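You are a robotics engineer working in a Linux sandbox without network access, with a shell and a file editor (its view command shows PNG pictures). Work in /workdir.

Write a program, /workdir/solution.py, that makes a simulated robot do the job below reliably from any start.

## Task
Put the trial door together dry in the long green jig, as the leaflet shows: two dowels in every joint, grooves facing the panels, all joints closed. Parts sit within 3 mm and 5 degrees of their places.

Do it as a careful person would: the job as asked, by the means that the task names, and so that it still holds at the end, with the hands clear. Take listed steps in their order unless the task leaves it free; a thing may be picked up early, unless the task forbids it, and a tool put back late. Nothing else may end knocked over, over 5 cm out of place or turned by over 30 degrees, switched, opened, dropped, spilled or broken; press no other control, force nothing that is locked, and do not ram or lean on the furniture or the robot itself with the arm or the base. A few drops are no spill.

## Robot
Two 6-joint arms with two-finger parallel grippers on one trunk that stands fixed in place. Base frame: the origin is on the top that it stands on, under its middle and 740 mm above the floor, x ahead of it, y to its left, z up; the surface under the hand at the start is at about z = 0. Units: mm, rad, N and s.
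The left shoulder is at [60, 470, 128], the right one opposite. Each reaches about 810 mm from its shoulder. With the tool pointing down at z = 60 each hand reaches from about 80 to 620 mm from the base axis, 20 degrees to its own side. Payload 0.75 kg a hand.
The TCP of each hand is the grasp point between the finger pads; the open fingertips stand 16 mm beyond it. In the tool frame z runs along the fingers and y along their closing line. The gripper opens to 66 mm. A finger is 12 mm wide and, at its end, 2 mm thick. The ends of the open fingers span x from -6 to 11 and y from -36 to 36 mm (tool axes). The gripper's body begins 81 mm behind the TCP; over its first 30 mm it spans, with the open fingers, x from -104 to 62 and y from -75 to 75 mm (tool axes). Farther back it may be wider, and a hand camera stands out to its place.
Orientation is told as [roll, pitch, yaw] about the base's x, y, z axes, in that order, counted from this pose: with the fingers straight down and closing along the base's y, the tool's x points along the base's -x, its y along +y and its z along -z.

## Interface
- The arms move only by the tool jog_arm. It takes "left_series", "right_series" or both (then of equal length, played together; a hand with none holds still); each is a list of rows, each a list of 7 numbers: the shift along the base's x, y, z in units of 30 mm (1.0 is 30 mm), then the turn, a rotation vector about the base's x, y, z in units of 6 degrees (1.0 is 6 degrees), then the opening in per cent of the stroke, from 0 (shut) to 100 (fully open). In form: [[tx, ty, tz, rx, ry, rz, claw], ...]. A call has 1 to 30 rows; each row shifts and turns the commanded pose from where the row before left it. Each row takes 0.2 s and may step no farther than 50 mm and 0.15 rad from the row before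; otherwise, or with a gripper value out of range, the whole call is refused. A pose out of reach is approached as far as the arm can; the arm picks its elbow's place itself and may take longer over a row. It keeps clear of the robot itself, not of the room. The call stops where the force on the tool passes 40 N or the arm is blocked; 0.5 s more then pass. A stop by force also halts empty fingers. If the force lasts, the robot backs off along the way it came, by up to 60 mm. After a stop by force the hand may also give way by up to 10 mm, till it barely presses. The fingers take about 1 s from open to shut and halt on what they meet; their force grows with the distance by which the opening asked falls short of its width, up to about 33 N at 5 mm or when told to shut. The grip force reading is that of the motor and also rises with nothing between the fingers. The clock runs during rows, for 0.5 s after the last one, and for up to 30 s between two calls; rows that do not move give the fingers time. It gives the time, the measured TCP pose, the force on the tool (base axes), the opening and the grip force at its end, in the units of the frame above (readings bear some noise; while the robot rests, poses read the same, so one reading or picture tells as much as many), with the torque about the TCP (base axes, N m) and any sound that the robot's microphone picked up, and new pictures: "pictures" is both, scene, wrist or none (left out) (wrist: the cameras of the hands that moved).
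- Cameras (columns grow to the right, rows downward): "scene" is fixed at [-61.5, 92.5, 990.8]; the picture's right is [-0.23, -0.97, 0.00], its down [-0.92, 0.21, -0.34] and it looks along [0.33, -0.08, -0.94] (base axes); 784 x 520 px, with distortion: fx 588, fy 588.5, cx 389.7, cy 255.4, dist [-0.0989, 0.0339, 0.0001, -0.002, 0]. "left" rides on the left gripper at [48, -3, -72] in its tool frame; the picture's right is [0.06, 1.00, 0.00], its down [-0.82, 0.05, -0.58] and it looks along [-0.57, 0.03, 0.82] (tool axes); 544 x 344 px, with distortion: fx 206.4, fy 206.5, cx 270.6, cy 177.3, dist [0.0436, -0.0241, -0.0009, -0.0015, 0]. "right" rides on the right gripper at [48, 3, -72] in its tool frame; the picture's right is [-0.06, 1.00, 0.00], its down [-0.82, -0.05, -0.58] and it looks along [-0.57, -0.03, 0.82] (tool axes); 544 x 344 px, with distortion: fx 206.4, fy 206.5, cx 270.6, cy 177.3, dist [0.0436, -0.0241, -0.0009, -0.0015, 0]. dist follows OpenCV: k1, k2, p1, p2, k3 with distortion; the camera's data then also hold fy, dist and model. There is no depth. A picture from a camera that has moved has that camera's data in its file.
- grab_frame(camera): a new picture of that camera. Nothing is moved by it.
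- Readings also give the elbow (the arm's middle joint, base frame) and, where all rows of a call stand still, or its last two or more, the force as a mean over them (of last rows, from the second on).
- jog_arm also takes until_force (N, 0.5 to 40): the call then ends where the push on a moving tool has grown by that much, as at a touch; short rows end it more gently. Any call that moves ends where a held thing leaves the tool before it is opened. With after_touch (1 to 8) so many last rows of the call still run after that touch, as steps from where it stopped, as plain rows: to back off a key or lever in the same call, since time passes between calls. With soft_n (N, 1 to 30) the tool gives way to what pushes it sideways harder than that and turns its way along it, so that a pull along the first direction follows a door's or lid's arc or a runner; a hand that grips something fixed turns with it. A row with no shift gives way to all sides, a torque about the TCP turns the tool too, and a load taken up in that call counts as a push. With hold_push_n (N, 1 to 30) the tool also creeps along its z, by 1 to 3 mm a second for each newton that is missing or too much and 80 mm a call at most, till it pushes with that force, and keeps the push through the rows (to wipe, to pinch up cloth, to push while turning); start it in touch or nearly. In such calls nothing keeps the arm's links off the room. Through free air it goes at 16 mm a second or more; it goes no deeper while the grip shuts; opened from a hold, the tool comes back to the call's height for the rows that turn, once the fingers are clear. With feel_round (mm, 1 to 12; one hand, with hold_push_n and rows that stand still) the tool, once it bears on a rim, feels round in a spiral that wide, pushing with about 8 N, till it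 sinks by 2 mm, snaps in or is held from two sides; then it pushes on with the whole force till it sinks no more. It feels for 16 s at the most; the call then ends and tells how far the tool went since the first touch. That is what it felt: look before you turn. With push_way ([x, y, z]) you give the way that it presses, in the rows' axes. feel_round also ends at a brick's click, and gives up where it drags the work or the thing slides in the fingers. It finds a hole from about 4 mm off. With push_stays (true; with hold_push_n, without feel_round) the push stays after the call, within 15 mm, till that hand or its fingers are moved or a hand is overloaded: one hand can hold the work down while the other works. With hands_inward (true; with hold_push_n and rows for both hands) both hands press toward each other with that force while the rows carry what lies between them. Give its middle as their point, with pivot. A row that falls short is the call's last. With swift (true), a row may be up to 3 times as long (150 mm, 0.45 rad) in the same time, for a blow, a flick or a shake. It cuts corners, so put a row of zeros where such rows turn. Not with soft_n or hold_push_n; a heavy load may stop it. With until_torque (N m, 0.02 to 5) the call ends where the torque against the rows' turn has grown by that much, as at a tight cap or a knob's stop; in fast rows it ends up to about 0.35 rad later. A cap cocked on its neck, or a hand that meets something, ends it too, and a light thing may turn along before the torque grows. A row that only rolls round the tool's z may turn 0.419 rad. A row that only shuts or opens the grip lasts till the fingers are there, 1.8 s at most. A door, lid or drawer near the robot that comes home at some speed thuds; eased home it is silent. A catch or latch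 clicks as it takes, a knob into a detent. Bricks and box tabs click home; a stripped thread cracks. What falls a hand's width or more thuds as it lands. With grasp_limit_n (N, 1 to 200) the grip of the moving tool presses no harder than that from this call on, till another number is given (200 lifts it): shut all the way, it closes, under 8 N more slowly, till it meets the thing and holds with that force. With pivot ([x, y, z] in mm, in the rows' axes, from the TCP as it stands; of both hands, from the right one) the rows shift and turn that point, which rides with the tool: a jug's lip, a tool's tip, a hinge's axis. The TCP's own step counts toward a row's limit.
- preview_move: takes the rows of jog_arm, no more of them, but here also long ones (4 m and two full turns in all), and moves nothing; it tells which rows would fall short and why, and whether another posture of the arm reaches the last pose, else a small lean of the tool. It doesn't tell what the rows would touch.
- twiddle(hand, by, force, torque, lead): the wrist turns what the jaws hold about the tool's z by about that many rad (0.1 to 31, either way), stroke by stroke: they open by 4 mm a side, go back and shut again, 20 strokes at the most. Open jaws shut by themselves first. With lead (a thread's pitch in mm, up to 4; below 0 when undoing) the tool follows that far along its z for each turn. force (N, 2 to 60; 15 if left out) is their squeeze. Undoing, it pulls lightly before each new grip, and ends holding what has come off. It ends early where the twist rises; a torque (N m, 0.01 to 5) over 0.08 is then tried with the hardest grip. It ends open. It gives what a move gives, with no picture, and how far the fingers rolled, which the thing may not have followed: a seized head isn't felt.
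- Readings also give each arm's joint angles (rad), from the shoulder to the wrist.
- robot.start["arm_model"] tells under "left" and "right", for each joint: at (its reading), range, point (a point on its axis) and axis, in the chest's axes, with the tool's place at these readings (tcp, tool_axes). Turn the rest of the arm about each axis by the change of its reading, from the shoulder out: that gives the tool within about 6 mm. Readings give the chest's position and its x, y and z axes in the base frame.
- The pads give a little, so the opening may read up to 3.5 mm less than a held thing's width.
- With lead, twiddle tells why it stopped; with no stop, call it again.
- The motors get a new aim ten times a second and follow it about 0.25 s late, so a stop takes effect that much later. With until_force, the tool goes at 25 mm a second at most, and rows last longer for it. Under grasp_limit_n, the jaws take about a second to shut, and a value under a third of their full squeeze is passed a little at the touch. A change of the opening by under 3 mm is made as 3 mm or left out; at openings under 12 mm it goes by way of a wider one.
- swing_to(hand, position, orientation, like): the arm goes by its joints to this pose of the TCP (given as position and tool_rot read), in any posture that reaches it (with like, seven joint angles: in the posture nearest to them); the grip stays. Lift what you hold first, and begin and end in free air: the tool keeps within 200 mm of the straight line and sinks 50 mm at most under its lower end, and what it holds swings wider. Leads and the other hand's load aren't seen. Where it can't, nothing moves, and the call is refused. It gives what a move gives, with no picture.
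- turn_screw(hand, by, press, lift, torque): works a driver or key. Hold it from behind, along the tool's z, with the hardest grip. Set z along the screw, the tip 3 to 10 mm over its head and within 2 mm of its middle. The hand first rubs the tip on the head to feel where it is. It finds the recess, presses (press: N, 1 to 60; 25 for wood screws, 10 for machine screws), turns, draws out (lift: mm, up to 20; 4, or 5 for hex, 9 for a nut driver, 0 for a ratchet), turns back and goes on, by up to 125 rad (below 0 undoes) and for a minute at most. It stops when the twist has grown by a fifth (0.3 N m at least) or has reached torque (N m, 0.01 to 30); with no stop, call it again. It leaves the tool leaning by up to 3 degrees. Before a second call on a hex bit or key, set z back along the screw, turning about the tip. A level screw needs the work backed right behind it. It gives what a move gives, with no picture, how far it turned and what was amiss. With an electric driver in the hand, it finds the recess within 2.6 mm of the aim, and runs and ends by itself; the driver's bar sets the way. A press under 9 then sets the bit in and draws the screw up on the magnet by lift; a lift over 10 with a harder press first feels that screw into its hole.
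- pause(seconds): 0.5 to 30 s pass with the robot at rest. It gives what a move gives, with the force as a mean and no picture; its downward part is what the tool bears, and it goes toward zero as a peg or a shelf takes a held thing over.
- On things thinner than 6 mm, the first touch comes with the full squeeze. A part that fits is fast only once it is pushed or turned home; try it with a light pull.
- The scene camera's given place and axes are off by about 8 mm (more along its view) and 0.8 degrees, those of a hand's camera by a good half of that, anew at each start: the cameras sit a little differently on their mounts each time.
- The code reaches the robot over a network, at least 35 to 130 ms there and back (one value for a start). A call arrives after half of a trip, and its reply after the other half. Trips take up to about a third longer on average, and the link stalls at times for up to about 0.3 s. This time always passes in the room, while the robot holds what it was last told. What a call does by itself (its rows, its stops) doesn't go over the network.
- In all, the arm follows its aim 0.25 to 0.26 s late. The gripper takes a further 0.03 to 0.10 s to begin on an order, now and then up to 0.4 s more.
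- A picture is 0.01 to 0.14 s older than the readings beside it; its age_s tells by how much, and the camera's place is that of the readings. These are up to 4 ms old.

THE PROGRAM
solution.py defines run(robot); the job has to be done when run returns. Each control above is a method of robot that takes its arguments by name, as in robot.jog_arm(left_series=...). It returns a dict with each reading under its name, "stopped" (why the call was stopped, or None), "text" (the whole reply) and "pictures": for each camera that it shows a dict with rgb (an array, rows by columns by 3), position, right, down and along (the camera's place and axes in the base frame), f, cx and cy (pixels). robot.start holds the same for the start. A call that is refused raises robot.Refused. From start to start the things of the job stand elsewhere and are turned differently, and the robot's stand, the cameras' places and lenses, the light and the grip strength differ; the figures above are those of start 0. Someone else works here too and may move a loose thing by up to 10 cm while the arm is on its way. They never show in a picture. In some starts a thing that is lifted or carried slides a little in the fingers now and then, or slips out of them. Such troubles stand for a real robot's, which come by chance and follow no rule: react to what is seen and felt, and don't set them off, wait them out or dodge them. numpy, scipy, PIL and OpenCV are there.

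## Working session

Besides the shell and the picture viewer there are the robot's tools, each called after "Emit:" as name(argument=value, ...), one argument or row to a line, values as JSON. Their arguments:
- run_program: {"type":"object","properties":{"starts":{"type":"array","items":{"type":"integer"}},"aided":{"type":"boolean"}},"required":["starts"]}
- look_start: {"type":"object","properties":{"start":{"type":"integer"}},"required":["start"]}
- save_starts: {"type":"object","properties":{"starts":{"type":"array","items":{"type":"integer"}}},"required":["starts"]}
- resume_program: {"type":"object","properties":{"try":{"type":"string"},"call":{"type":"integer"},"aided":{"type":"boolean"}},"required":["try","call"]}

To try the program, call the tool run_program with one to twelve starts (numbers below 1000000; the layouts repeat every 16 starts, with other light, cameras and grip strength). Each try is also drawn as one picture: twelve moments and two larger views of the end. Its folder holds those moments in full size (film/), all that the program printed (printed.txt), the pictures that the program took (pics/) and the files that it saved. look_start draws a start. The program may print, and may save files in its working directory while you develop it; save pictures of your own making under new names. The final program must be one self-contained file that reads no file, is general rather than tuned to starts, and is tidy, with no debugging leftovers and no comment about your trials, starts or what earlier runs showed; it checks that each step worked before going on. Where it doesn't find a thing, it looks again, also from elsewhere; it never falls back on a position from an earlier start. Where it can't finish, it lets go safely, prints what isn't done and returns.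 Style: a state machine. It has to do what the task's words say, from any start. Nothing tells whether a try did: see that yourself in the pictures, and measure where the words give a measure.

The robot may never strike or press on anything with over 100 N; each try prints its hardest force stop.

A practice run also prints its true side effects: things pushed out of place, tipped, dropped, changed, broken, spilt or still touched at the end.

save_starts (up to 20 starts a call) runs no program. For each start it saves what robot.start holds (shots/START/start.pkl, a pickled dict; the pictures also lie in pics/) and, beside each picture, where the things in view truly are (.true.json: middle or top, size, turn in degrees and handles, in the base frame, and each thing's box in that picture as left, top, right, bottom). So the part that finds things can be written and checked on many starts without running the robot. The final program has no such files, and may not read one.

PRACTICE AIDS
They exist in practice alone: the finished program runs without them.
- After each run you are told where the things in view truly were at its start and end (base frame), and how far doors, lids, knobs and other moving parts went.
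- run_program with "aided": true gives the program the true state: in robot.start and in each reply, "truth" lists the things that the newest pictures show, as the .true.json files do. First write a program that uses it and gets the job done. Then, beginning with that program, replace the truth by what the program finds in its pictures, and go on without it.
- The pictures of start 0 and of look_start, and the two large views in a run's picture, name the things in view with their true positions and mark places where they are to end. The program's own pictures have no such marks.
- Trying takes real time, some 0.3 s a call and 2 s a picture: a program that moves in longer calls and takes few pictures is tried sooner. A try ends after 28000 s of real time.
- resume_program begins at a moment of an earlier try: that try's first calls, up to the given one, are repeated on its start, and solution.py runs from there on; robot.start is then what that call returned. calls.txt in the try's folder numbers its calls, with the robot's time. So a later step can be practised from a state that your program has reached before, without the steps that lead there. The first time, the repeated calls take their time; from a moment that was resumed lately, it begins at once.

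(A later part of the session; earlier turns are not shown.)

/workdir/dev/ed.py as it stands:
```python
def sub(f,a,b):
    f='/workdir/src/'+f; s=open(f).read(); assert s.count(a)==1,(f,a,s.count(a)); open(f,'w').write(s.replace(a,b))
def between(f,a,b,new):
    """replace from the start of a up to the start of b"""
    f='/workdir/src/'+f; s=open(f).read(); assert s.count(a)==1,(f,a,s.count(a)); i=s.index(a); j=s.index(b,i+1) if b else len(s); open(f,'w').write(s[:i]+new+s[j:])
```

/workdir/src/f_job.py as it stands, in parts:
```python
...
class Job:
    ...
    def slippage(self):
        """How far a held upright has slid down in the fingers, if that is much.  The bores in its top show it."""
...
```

```bash
cd /workdir && ls && dev/lr 084_start105 150 240 220
```

```text
dev
pics
runs
shots
solution.py
src
start0
[152] nudge [ 0.24 1.62 -0.26 -0.09 0.12 0.39]
[153] nudge [ 0.45 1.46 0.49 -0.09 -0.02 0.41]
[154] nudge [-0.73 1.38 -0.12 0.04 0.05 0.21]
[155] nudge [ 0.54 1.06 -0.04 -0.05 -0.49 -0.3 ]
[156] nudge [ 0.54 1.15 -0.12 -0.04 -0.49 -0.3 ]
[157] nudge [ 0.54 1.15 -0.12 -0.04 -0.49 -0.3 ]
[158] nudge [ 0.54 1.15 -0.12 -0.04 -0.49 -0.3 ]
[160] peck [3.08 2.69 0. ] [ 1.81 1.07 27.14 -0.42 0.5 -0.69] [-3.11 -1.39 4.05]
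[163] nudge [-0.69 0. -0.67 -0.33 0.38 -0.58]
[164] nudge [ 1.29 0.67 -1.26 -0.16 0.21 -0.09]
[165] nudge [-0.44 -0.11 -0.28 -0.24 0.31 -0.5 ]
[167] peck [-1.67 2.35 0. ] [-4.46 4.79 18.96 -0.05 2.54 -0.74] [ 0.15 -0.23 0.45]
[168] BACK [ 0.57 0.79 -0.46 -0.06 0.06 0.04]
[170] ## choose right stile t=396
[170] grip left 28 0 15 38.5 56
[170] grip left 28 0 18 38.2 61
[170] grip left 28 0 21 37.9 65
[170] ## reach muntin t=396
[173] look [0. 0.]
[173] look part 0.97
[173] ## grasp muntin t=406
[176] width 11.0 32.8
[176] ## hoist muntin t=412
[178] slippage 8
[179] ## let_go muntin t=418
[181] ## search muntin t=422
[209] TROUBLE search the part cannot be found
[209] ## search muntin t=492
[237] TROUBLE search the part cannot be found
[237] Traceback (most recent call last):
 File "solution.py", line 2192, in run
 try: main(Recorder(robot))
 ~~~~^^^^^^^^^^^^^^^^^
 File "solution.py", line 2225, in run
 until('carry')
 ~~~~~^^^^^^^^^
 File "solution.py", line 2214, in until
 if job.visits[job.state]>3: raise SystemError('stuck')
 ^^^^^^^^^^^^^^^^^^^^^^^^^^
SystemError: stuck

[237] real 1003.1606514453888
```

```bash
cd /workdir && diff -u /tmp/src_069/f_job.py src/f_job.py; for f in a_core b_shapes c_vision d_find e_motion; do diff -u /tmp/src_069/$f.py src/$f.py; done; cat dev/go11.py
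```

```text
--- /tmp/src_069/f_job.py	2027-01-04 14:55:30.253695013 +0000
+++ src/f_job.py	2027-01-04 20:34:14.832246937 +0000
@@ -291,6 +291,17 @@
         log('  look load', round(self.part.share, 2)); save(self)
         if self.piece.shape is UPPER_RAIL: log('  tops', [apply(self.world.place(p.body) - self.seat(p), UPRIGHT_LONG * Z) for p in self.done if p.shape in (STILE, MUNTIN)])
 
+    def slippage(self):
+        """How far a held upright has slid down in the fingers, if that is much.  The bores in its top show it."""
+        pictures, held = [self.rig.picture(self.hand)], self.part.place
+
+        def fit(drop):
+            held.value = held.value @ pose(-drop * Z)
+            darkness = 1 - shade(self.world, pictures, self.part, [(0, y, UPRIGHT_LONG) for y in HOLES], 6 * Y)
+            return max(darkness, 0.45 * (drop == 0)), drop
+
+        return note('  slippage', self.world.best_of(fit, (0, *range(8, 34)))[1])
+
     def nudge(self, goal, point, limits):
         """Moves the part unseen till it should be within limits of a pose.  Tells whether it has stuck."""
         stalls = 0
@@ -375,6 +386,7 @@
         for hand in SIDE:
             if world.tool(hand)[2, 3] < 280:
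                 rig.play({hand: [raised(rig.arms[hand].aim, up) for up in (20, 40, 60)]})
+        for hand in SIDE:
             rig.swing(hand, inverse(hand, HOME[hand]))
         world.restore(self.blank)
         pictures = [rig.picture(camera) for camera in ("scene", *SIDE)]
@@ -509,6 +521,11 @@
             if space.gaps(raised(start, up))[:len(FIXTURES)].min() > 10 or space.room(raised(start, up + 15)) < -100:
                 break
         rig.go(hand, raised(start, 36), step=6)
+        drop = self.piece.shape in UPRIGHTS and self.slippage()
+        if drop:
+            rig.go(hand, raised(start, drop), step=4)
+            self.trouble = "the part slides in the fingers"
+            return "let_go"
         self.hoisted[hand] = raised(start, up)
         rig.go(hand, self.hoisted[hand])
         self.look_at_load(2, alone=True)
@@ -524,6 +541,8 @@
         sight = -140 * SIDE[self.hand] * Y if self.piece.shape is UPPER_RAIL else self.lip() / 2
         self.watch(OTHER[self.hand], apply(self.hover(0), sight), poses)
         self.look_at_load(2)
+        if self.part.share < 0.4 and self.piece.shape not in (DOWEL, FALLEN_RAIL):
+            raise Trouble("the part is not seen in the hand")
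         if self.piece.shape is UPPER_RAIL:  # its place along the door shows well only from the front
             self.watch(OTHER[self.hand], apply(self.hover(0), sight), poses, FRONT_VIEWS)
             self.look_at_load()
@@ -940,19 +959,28 @@
     # -- states that end
 
     def give_up(self):
-        """Takes a part that is still in the hand back to where it came from."""
+        """Takes a part that is still in the hand back to its holder, and feels for the holder's mouth."""
         if not self.part or self.part.bearer not in SIDE or self.piece.body:
             return "withdraw"
-        rig, goal = self.rig, self.tool_for(self.source)
+        rig, goal, misses = self.rig, self.tool_for(self.source), []
         self.hand = hand = self.part.bearer
         rim = RACK_TOP - RACK_FLOOR if self.part.shape is DOWEL else HOLDER_TOP - HOLDER_FLOOR
         rig.go(hand, raised(self.world.tool(hand), 20), step=5)
         self.make_way(hand, [goal, raised(goal, 60)])
         rig.travel(hand, raised(goal, 50))
         self.look_at_load(2, alone=True)
-        self.nudge(lambda: raised(self.source, rim + 4), 0 * Z, (0.6, 0.6, 2, 0.01, 0.01, 0.01))
-        path = rig.line(hand, [self.tool_for(raised(self.source, rim - 9))], step=0.3)
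-        rig.sweep(hand, path, self.in_tool(), (2.5, 2.5), pace=0.7)
+        for _ in range(20):
+            way = rig.effects(hand, self.in_tool())[:3, 1]
+            aim = pose(next_aim(misses, (1.2, 1.2, 0.1)) + (rim - 1) * Z + 4 * way / way[2]) @ self.source
+            self.nudge(lambda: aim, 0 * Z, (0.5, 0.5, 1.5, 0.015, 0.012, 0.015))
+            rig.sweep(hand, rig.sink(hand, self.in_tool(), 7), self.in_tool())
+            misses.append(self.miss(self.source)[:3] * (1, 1, 0))
+            rig.sweep(hand, rig.sink(hand, self.in_tool(), 0.5), self.in_tool(), (1.5, 1.5), 4.5)
+            log('  peck', misses[-1], fd(self.miss(self.source)), rig.force(hand))
+            if self.miss(self.source)[2] < rim - 5:
+                break
+            rig.relax(hand)
+            rig.go(hand, raised(self.world.tool(hand), 7), step=3)
         rig.go(hand, self.tool_for(self.source), step=3)
         return "withdraw"
 
CAP=1900
@recorded
def run(robot):
    job=Job(robot); w=job.world
    def until(end):
        while job.state!=end:
            job.visits[job.state]+=1
            if job.visits[job.state]>3: raise SystemError('stuck')
            if job.state!='take_stock': save(job,'%s %s t=%.0f'%(job.state,job.piece and job.piece.name,job.rig.reply['time_s']))
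            try: job.state=getattr(job,job.state)()
            except Trouble as t: log('TROUBLE',job.state,t); job.state=job.remedy(t)
    until('choose')
    job.todo[0].body=job.jig
    pieces=[p for p in job.todo if p.shape in UPRIGHTS or p.name=='left panel']
    for p in pieces: p.seat=raised(p.seat,JIG_FLOOR)
    for k in range(30):
        job.todo=[pieces[k%4] if k<4 else [p for p in pieces if p.shape is STILE][k%2]]; job.visits=Counter(); job.state='choose'
        job.visits['search']=1
        until('carry')
        log('AGAIN',k,job.slippage()); save(job)
        job.give_up(); log('BACK',fd(difference(w.place(job.part),job.source)))
        job.withdraw(); w.put(job.part,None,job.source,(1,1,.3,.003,.003,.01)); job.part.veiled=HOLDER_TOP
```

```bash
cd /workdir && ls runs/084_start105 runs/084_start105/film && cat runs/084_start105/printed.txt | tail -20; cat /tmp/v2.py; dev/lr 084_start105 0 152 200 | grep -v nudge | grep -v "grip "
```

```text
runs/084_start105:
calls.txt
ck.00
film
film.png
log.txt
pics
printed.txt
rec.00
solution.py

runs/084_start105/film:
00_0s.png
01_30s.png
02_79s.png
03_116s.png
04_145s.png
05_195s.png
06_236s.png
07_295s.png
08_366s.png
09_451s.png
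10_520s.png
11_572s.png
der(robot))
         ~~~~^^^^^^^^^^^^^^^^^
  File "solution.py", line 2225, in run
    until('carry')
    ~~~~~^^^^^^^^^
  File "solution.py", line 2214, in until
    if job.visits[job.state]>3: raise SystemError('stuck')
                                ^^^^^^^^^^^^^^^^^^^^^^^^^^
SystemError: stuck

exec(open('/workdir/dev/dbg.py').read())
r=Run(sys.argv[1]); ims=[]
for n in map(int,sys.argv[2:]):
    j=r.state(n+1); w=j.world; p=r.pic(n,w)
    ims+=[label(cv2.resize(p.rgb,None,fx=1.5,fy=1.5,interpolation=cv2.INTER_CUBIC),n),overlay(w,p,1.5)]
sheet(ims,2)
[0] ## survey None t=0
[7] fit [ 79. 400.4 36.1] [326.5 -6. -2.3] [-0.03 0.02 0.45] 89
[7] fit [ 24. 351. 20.] [226.9 -6.5 -0.4] [-0.01 -0. 0.46] 73
[28] calibrated 0.85
[28] calibrated 0.82
[28] rack 0.7776119402985074
[28] scene 0.8685534256165958
[28] fit [ 12. 346. 42.] [ 371.9 -252.7 5.6] [ 0.18 0.48 89.71] 92
[28] fit [ 12. 346. 42.] [374. 244.1 7.3] [ 0.13 -0.17 89.68] 90
[28] fit [ 12. 346. 42.] [ 186. -252. 6.2] [-0.11 0.23 89.75] 49
[28] fit [ 12. 346. 42.] [ 183.6 -251.9 6.1] [-0.06 0.26 89.71] 49
[28] fit [ 12. 346. 42.] [ 183.9 -252. 5.8] [-0.07 0.26 89.73] 48
[28] fit [ 12. 42. 180.05] [423.6 330.8 6.9] [-0.07 0.2 -0.72] 88
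[28] fit [ 12. 42. 180.05] [348.6 329.6 6.9] [-0.44 0.17 -0.42] 87
[28] fit [ 12. 42. 180.05] [273.8 330.8 6.8] [ 0.22 -0.16 179.73] 85
[28] fit [ 5. 118. 189.] [ 354.9 -320.8 4. ] [ 0.2 1.11 89.69] 84
[28] fit [ 5. 118. 189.] [ 355.9 -377.2 6.3] [-0.17 -1.07 88.98] 70
[32] fit [ 12. 42. 180.05] [424.5 331.2 6. ] [-0.13 0.1 -0.71] 90
[32] fit [ 12. 42. 180.05] [273.8 331.6 6.5] [ 0.13 -0.13 179.85] 87
[32] fit [ 12. 42. 180.05] [348.6 330. 7.1] [-0.44 0.23 -0.55] 86
[32] bores [0.98 0.31] ends [[0.33, 1.0], [0.55, 0.99], [0.53, 0.26]]
[32] jig [327.3 -3.4 -0.8] [-0.04 0.17 -0.33] [array([-0.66, 0.21, -0.23, 2.38, -2.57, 0.37]), array([-0.05, 0.29, -0.08, -1.53, -1. , 1.87])]
[32] [ 24. 351. 42.3] [-99.9 0.1 0.3] [ 0.01 -0.32 0.09]
[ 12. 346. 42.] [ 46. -248.8 6.3] [ 0.01 0.48 90. ]
[ 12. 346. 42.] [ 45.7 248.2 8.3] [-0.04 -0.23 90.02]
[ 5. 118. 189.] [ 29.5 -317.3 4.9] [ 0.02 1.07 90.01]
[ 5. 118. 189.] [ 30.9 -373.8 7.2] [-0.31 -1.17 89.55]
[ 12. 42. 180.05] [ 95.3 335.1 7.3] [-0.08 -0.07 -0.45]
[ 12. 42. 180.05] [-55.5 334.7 7.4] [ 0.09 0.04 -179.78]
[ 12. 42. 180.05] [ 19.6 333.5 8.1] [ 0.42 -0.04 179.78]
[32] ## choose None t=86
[32] ## reach right stile t=86
[34] look [0.81 0.66]
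[34] look part 0.67
[34] ## grasp right stile t=102
[36] width 11.0 32.7
[36] ## hoist right stile t=106
[38] slippage 0
[40] look [0.79 0.68]
[40] look load 0.12
[40] held 55 [-0. 0.5 -0.27 0.08 0. -0. ]
[41] slippage 0
[41] AGAIN 0 0
[44] look [0.81 0.68]
[44] look load 0.1
[54] peck [-0.12 0.18 0. ] [-0.67 -2.26 29.58 -0.64 1.78 -0.24] [1.7 0.03 8.28]
[61] peck [ 0.73 -1.6 0. ] [ 1.12 -4.22 29.02 -1.25 0.88 -0. ] [-0.75 -0.97 5.89]
[67] peck [0.82 0.28 0. ] [ 0.29 -2.13 28.65 -0.94 0.98 -0.69] [ 0.05 -0.95 5.94]
[73] peck [-0.97 -1.62 0. ] [-0.99 -4.37 28.33 -1.27 1.48 0.29] [-0.09 -1.03 6.3 ]
[80] peck [-1.06 0.38 0. ] [-0.64 -2.74 27.83 -1. 0.75 -0.33] [ 0.39 -0.85 7.19]
[85] peck [0.17 1.63 0. ] [ 0.25 -1.12 28.06 -0.65 1.31 0.04] [ 0.8 -0.62 6.42]
[91] peck [ 1.64 -0.39 0. ] [ 1.06 -1.9 27.41 -0.03 1.44 -0.45] [-3.31 -1.51 3.53]
[97] peck [-0.91 -0.81 0. ] [-0.23 -3.15 27.31 -0.45 0.84 -0.3 ] [-0.15 -0.21 7.2 ]
[104] peck [-0.99 0.55 0. ] [-0.66 -2.41 27.32 -0.86 1.4 -0.44] [-0.78 -0.7 6.93]
[110] peck [1.08 1.34 0. ] [ 0.91 -0.78 27.61 -0.61 1.88 -0.17] [ 0.01 -0.87 7.28]
[116] peck [-1.22 1.27 0. ] [-0.96 -1.53 27.4 -0.82 0.94 -0.19] [-0.05 -0.61 7.08]
[123] peck [-1.44 -1.29 0. ] [-1.91 -3.54 27.35 -1.24 1.13 0.07] [ 0.97 -0.82 6.98]
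[130] peck [ 2.49 -0.44 0. ] [ 2.79 -3.32 29.38 -1.06 1.13 0.41] [ 1.49 -0.38 6.95]
[137] peck [-2.47 -1.23 0. ] [-2.67 -3.99 27.62 -1.22 1.28 -0.79] [-0.55 -0.43 6.39]
[143] peck [-0.37 -3.17 0. ] [-0.7 -6.34 26.9 -0.71 1.48 -0.69] [-2.18 -1.99 6.2 ]
[149] peck [-3.11 0.77 0. ] [-2.21 -1.76 27.68 -0.44 1.11 -0.28] [ 0.48 -0.71 7.66]
```

```bash
cd /workdir && sed -n 168,182p runs/084_start105/calls.txt | cut -c1-160; timeout 200 python3 /tmp/v2.py 172 177 2>&1 | tail -3
```

```text
168 392.6 s jog_arm
169 394.1 s jog_arm
170 396.3 s jog_arm
171 403.4 s jog_arm
172 406.2 s jog_arm
173 406.3 s grab_frame
174 409.4 s jog_arm
175 410.8 s jog_arm
176 412.4 s jog_arm
177 415.0 s jog_arm
178 415.1 s grab_frame
179 417.9 s jog_arm
180 419.3 s jog_arm
181 421.5 s jog_arm
182 427.4 s jog_arm
  File "<string>", line 37, in __init__
  File "<string>", line 33, in unpack
EOFError: Ran out of input
```

View /workdir/runs/084_start105/film.png

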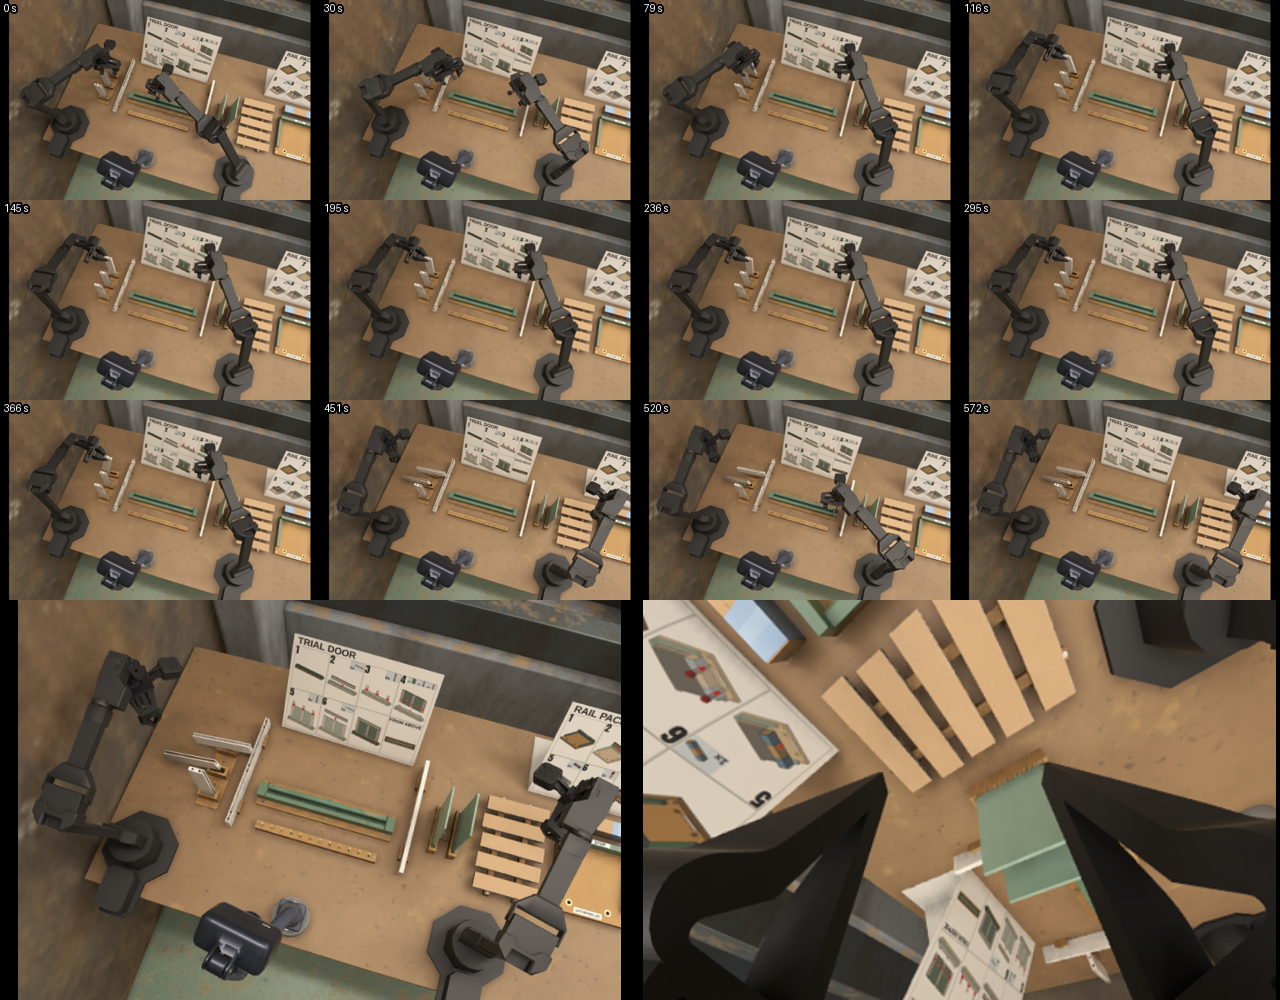

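```bash
cd /workdir && timeout 300 python3 /tmp/v2.py 084_start105 173 178 38 2>&1 | tail -3
```

```text
(no output)
```

```bash
cd /workdir && sed -n 270,306p src/f_job.py; sed -n 455,560p src/f_job.py
```

```text
        return self.part is not None and self.part.bearer == self.hand

    def pinched(self):
        return abs(self.rig.width(self.hand) - self.piece.shape.size[0] + 1) < 2.2

    def tool_for(self, place):
        return place @ inv(self.part.place.value)

    def look_at_door(self):
        """Fits the seated part and its neighbours, from both hands."""
        self.look([OTHER[self.hand], self.hand], [*self.neighbours(), self.part])
        log('  look door', round(self.part.share, 2)); save(self)

    def look_at_load(self, slack=1.0, alone=False):
        """Fits the held part, which may have slid in the fingers."""
        if not self.pinched():
            raise Trouble("the part has left the hand")
        pictures = self.look([self.hand]) if alone else self.look([OTHER[self.hand], self.hand], self.neighbours())
        steady = self.piece.shape is DOWEL and not self.misses  # it is too light to slide by itself
        play = HELD_PLAY * (0.5 if steady else slack)
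        self.part.share = track(self.world, pictures, self.part, play, self.pinch(), steady)
        log('  look load', round(self.part.share, 2)); save(self)
        if self.piece.shape is UPPER_RAIL: log('  tops', [apply(self.world.place(p.body) - self.seat(p), UPRIGHT_LONG * Z) for p in self.done if p.shape in (STILE, MUNTIN)])

    def slippage(self):
        """How far a held upright has slid down in the fingers, if that is much.  The bores in its top show it."""
        pictures, held = [self.rig.picture(self.hand)], self.part.place

        def fit(drop):
            held.value = held.value @ pose(-drop * Z)
            darkness = 1 - shade(self.world, pictures, self.part, [(0, y, UPRIGHT_LONG) for y in HOLES], 6 * Y)
            return max(darkness, 0.45 * (drop == 0)), drop

        return note('  slippage', self.world.best_of(fit, (0, *range(8, 34)))[1])

    def nudge(self, goal, point, limits):
        """Moves the part unseen till it should be within limits of a pose.  Tells whether it has stuck."""
        ends = np.array([[shade(world, pictures, body, [(0, y, UPRIGHT_LONG - z) for z in range(10, 100, 10)], 4.5 * X)
                          for y in (WIDE / 2, -WIDE / 2)] for body in uprights])
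        log('bores', np.round(bores, 2), 'ends', np.round(ends, 2).tolist())
        for body, (ahead, behind) in zip(uprights, ends):
            body.shape = MUNTIN if max(ahead, behind) == ends.max(1).min() else STILE
            if behind < ahead:
                world.turn_about(body)
        rig.take(rig.reply)
        log('jig', fmt(world.place(self.jig)), [world.errors[h][0].value / DEG for h in SIDE])
        log('\n'.join('%s %s' % (b.shape.size, fmt(inv(world.place(self.jig)) @ world.place(b))) for b in world.bodies[1:]))
        self.rack.shape, self.pictures = RACK, []
        for y, *_ in FULL_RACK.pegs:
            world.add(DOWEL, pose((0, y, RACK_FLOOR)), RACKED_PLAY, self.rack)
        jig = Piece("jig", JIG, None, None, np.eye(4))
        jig.body = self.jig
        self.visits, self.todo = Counter(), leaflet(jig, world.place(self.jig)[1, 3])
        return "choose"

    def choose(self):
        """Picks the next piece, a part for it, and the way to grip that part."""
        world = self.world
        if not self.todo:
            return "retire"
        self.piece = piece = self.todo[0]
        self.part, self.hand = piece.body, piece.hand
        if piece.body:
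            return "revisit"
        spare = [b for b in world.bodies if b.shape is piece.shape and b.bearer in (None, self.rack)]
        if not spare:
            return "search"
        column = 1 if piece.shape is STILE else 3  # a stile is chosen by its groove's way, the rest by their side
        self.part = max(spare, key=lambda body: world.place(body)[1, column] * self.seat()[1, column])
        self.source = source = world.place(self.part)
        sources = [source] + [source @ HALF_TURN] * (piece.shape is not STILE)
        for hand in (piece.hand, OTHER[piece.hand]):
            source, piece.grip = self.choose_grip(hand, sources)
            if source is not None:
                if source is not sources[0]:
                    world.turn_about(self.part)
                self.source, self.hand, piece.hand = source, hand, hand
                return "reach"
        raise Trouble("there is no way to grip the part")

    def reach(self):
        """Brings the open hand over the part and looks at it from close by."""
        rig, world, hand, part, grip = self.rig, self.world, self.hand, self.part, self.piece.grip
        self.make_way(hand, [raised(world.place(part) @ grip, up) for up in (0, 60)] + [self.hover(APPROACH) @ grip])
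        rig.arms[hand].opening = part.shape.size[0] + 16
        rig.travel(hand, raised(world.place(part) @ grip, 45))
        play = {DOWEL: (0.01, 0.01, 0.01, 1e-4, 1e-4, 0), PANEL: (0.5, 0.3, 0.3, 0.001, 0.004, 0.004)}
        share = track(world, self.look([hand]), part, play.get(part.shape, (0.3, 0.3, 0.05, 3e-4, 0.001, 0.002)))
        log('  look part', round(share, 2)); save(self)
        if share < 0.55 - 0.12 * self.visits["search"] and part.shape is not DOWEL:
            raise Trouble("the part is not where it was")
        return "grasp"

    def grasp(self):
        self.source = self.world.place(self.part)
        self.close_on(self.source)
        return "hoist"

    def hoist(self):
        """Lifts the part straight out of its holder, and clear of the leaflet."""
        rig, hand = self.rig, self.hand
        start, space = self.world.tool(hand), Space(rig, hand)
        for up in range(55, 200, 15):
            if space.gaps(raised(start, up))[:len(FIXTURES)].min() > 10 or space.room(raised(start, up + 15)) < -100:
                break
        rig.go(hand, raised(start, 36), step=6)
        drop = self.piece.shape in UPRIGHTS and self.slippage()
        if drop:
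            rig.go(hand, raised(start, drop), step=4)
            self.trouble = "the part slides in the fingers"
            return "let_go"
        self.hoisted[hand] = raised(start, up)
        rig.go(hand, self.hoisted[hand])
        self.look_at_load(2, alone=True)
        log('  held', up, fd(difference(self.piece.grip @ self.part.place.value, np.eye(4))))
        return "carry"

    def carry(self):
        """Takes the part to the door, and the other hand to where it can watch."""
        poses = [self.tool_for(self.hover(APPROACH)), self.tool_for(self.seat()), *self.covering()[1:]]
        self.make_way(self.hand, poses)
        self.rig.travel(self.hand, poses[0])
        self.rig.relax(self.hand)
        sight = -140 * SIDE[self.hand] * Y if self.piece.shape is UPPER_RAIL else self.lip() / 2
        self.watch(OTHER[self.hand], apply(self.hover(0), sight), poses)
        self.look_at_load(2)
        if self.part.share < 0.4 and self.piece.shape not in (DOWEL, FALLEN_RAIL):
            raise Trouble("the part is not seen in the hand")
        if self.piece.shape is UPPER_RAIL:  # its place along the door shows well only from the front
            self.watch(OTHER[self.hand], apply(self.hover(0), sight), poses, FRONT_VIEWS)
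            self.look_at_load()
        log('  held', fd(difference(self.piece.grip @ self.part.place.value, np.eye(4))))
        if self.piece.shape is FALLEN_RAIL:
            return "offer"
        return "slide" if self.piece.sideways else "poise"

    def slide(self):
        """Slides the part's foot onto its neighbour, swaying till groove and panel meet."""
        self.settle(lambda: self.hover(5), self.lip(), (0.9, 1.5, 1.5))
        self.shove(self.hover(-9), 0.25, 1.6 + self.visits["slide"])
        return "zip" if self.piece.shape is PANEL or self.aside() > 0.8 else "poise"

    def zip(self):
```

View /workdir/pics/a.png

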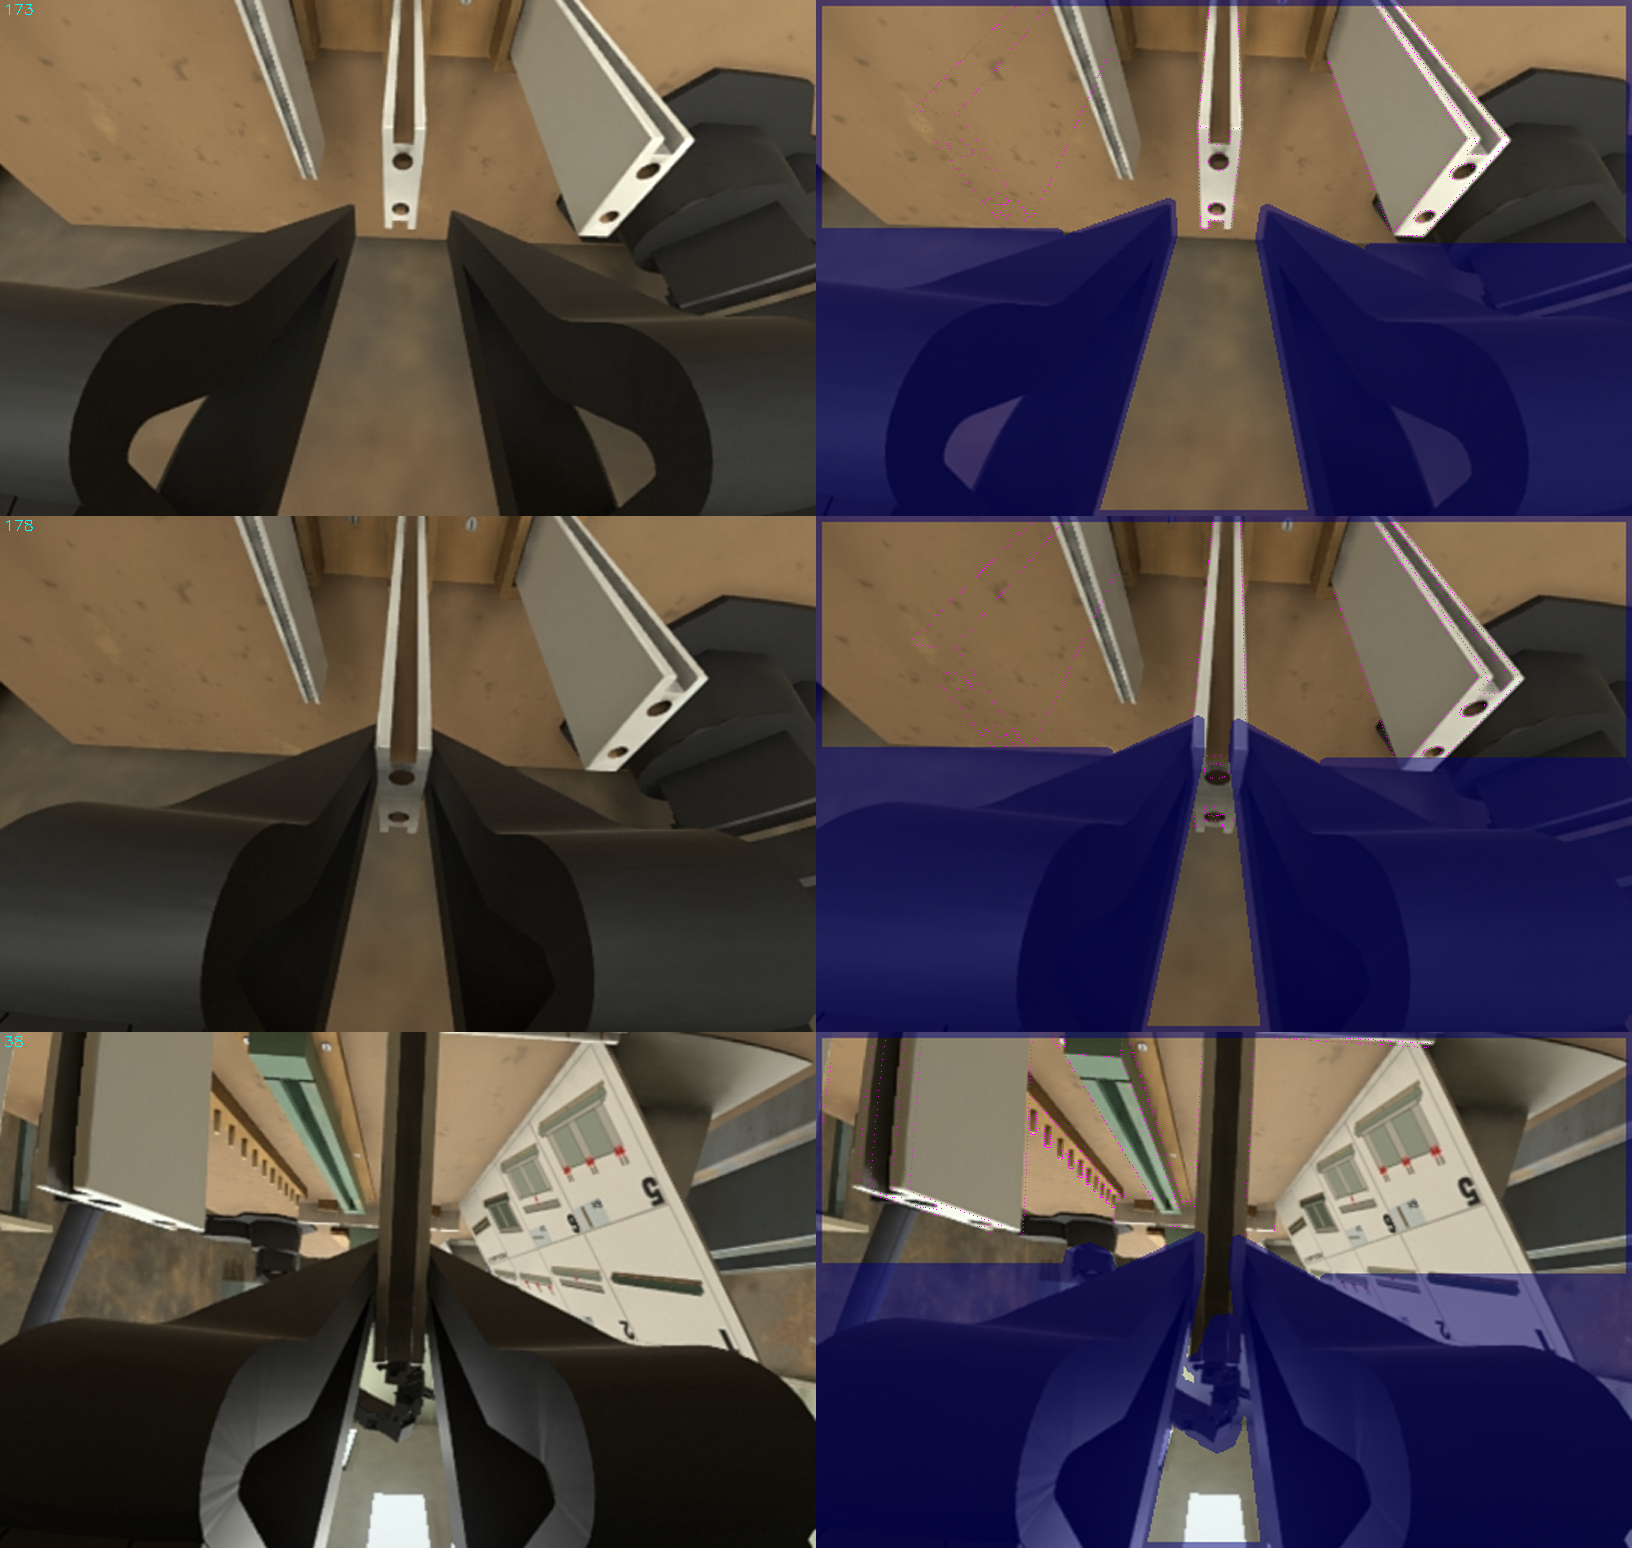

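```bash
cd /workdir && python3 - <<'E'
exec(open('dev/ed.py').read())
sub('f_job.py','''        drop = self.piece.shape in UPRIGHTS and self.slippage()
        if drop:
''','''        drop = self.slippage() if self.piece.shape in UPRIGHTS else 0
        if drop >= 12:  # its foot is then inside the holder
''')
E
grep -n "def best_of" -A18 src/*.py; python3 dev/fin.py /tmp/final.py; diff /tmp/final_070.py /tmp/final.py; wc /tmp/final.py
```

```text
src/c_vision.py:142:    def best_of(self, fit, options):
src/c_vision.py-143-        """Tries a fit with each option, keeps the outcome of the one that scores best and tells that score."""
src/c_vision.py-144-        before, outcomes = self.state(), []
src/c_vision.py-145-        for option in options:
src/c_vision.py-146-            outcomes.append((fit(option), self.state()))
src/c_vision.py-147-            self.restore(before)
src/c_vision.py-148-        score, state = max(outcomes, key=lambda outcome: outcome[0])
src/c_vision.py-149-        self.restore(state)
src/c_vision.py-150-        return score
src/c_vision.py-151-
src/c_vision.py-152-    def fade(self, unknown, keep, added):
src/c_vision.py-153-        self.cov[unknown.rows] *= np.reshape(keep, (-1, 1))
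src/c_vision.py-154-        self.cov[:, unknown.rows] *= keep
src/c_vision.py-155-        self.cov[unknown.rows, unknown.rows] += added
src/c_vision.py-156-
src/c_vision.py-157-    def moved(self, hand, q):
src/c_vision.py-158-        """Takes a new posture of an arm; its small errors change with the way it has gone."""
src/c_vision.py-159-        if np.array_equal(q, self.q[hand]):
src/c_vision.py-160-            return
undefined: {'note'}
unused: set()
attributes never read: set()
2103 lines 109398 bytes
1417a1418,1428
>     def slippage(self):
>         """How far a held upright has slid down in the fingers, if that is much.  The bores in its top show it."""
>         pictures, held = [self.rig.picture(self.hand)], self.part.place
> 
>         def fit(drop):
>             held.value = held.value @ pose(-drop * Z)
>             darkness = 1 - shade(self.world, pictures, self.part, [(0, y, UPRIGHT_LONG) for y in HOLES], 6 * Y)
>             return max(darkness, 0.45 * (drop == 0)), drop
> 
>         return note('  slippage', self.world.best_of(fit, (0, *range(8, 34)))[1])
> 
1497a1509
>         for hand in SIDE:
1626a1639,1643
>         drop = self.slippage() if self.piece.shape in UPRIGHTS else 0
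>         if drop >= 12:  # its foot is then inside the holder
>             rig.go(hand, raised(start, drop), step=4)
>             self.trouble = "the part slides in the fingers"
>             return "let_go"
1640a1658,1659
>         if self.part.share < 0.4 and self.piece.shape not in (DOWEL, FALLEN_RAIL):
>             raise Trouble("the part is not seen in the hand")
2039c2058
<         """Takes a part that is still in the hand back to where it came from."""
---
>         """Takes a part that is still in the hand back to its holder, and feels for the holder's mouth."""
2042c2061
<         rig, goal = self.rig, self.tool_for(self.source)
---
>         rig, goal, misses = self.rig, self.tool_for(self.source), []
2049,2051c2068,2078
<         self.nudge(lambda: raised(self.source, rim + 4), 0 * Z, (0.6, 0.6, 2, 0.01, 0.01, 0.01))
<         path = rig.line(hand, [self.tool_for(raised(self.source, rim - 9))], step=0.3)
<         rig.sweep(hand, path, self.in_tool(), (2.5, 2.5), pace=0.7)
---
>         for _ in range(20):
>             way = rig.effects(hand, self.in_tool())[:3, 1]
>             aim = pose(next_aim(misses, (1.2, 1.2, 0.1)) + (rim - 1) * Z + 4 * way / way[2]) @ self.source
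>             self.nudge(lambda: aim, 0 * Z, (0.5, 0.5, 1.5, 0.015, 0.012, 0.015))
>             rig.sweep(hand, rig.sink(hand, self.in_tool(), 7), self.in_tool())
>             misses.append(self.miss(self.source)[:3] * (1, 1, 0))
>             rig.sweep(hand, rig.sink(hand, self.in_tool(), 0.5), self.in_tool(), (1.5, 1.5), 4.5)
>             if self.miss(self.source)[2] < rim - 5:
>                 break
>             rig.relax(hand)
>             rig.go(hand, raised(self.world.tool(hand), 7), step=3)
  2102  13398 109398 /tmp/final.py
```

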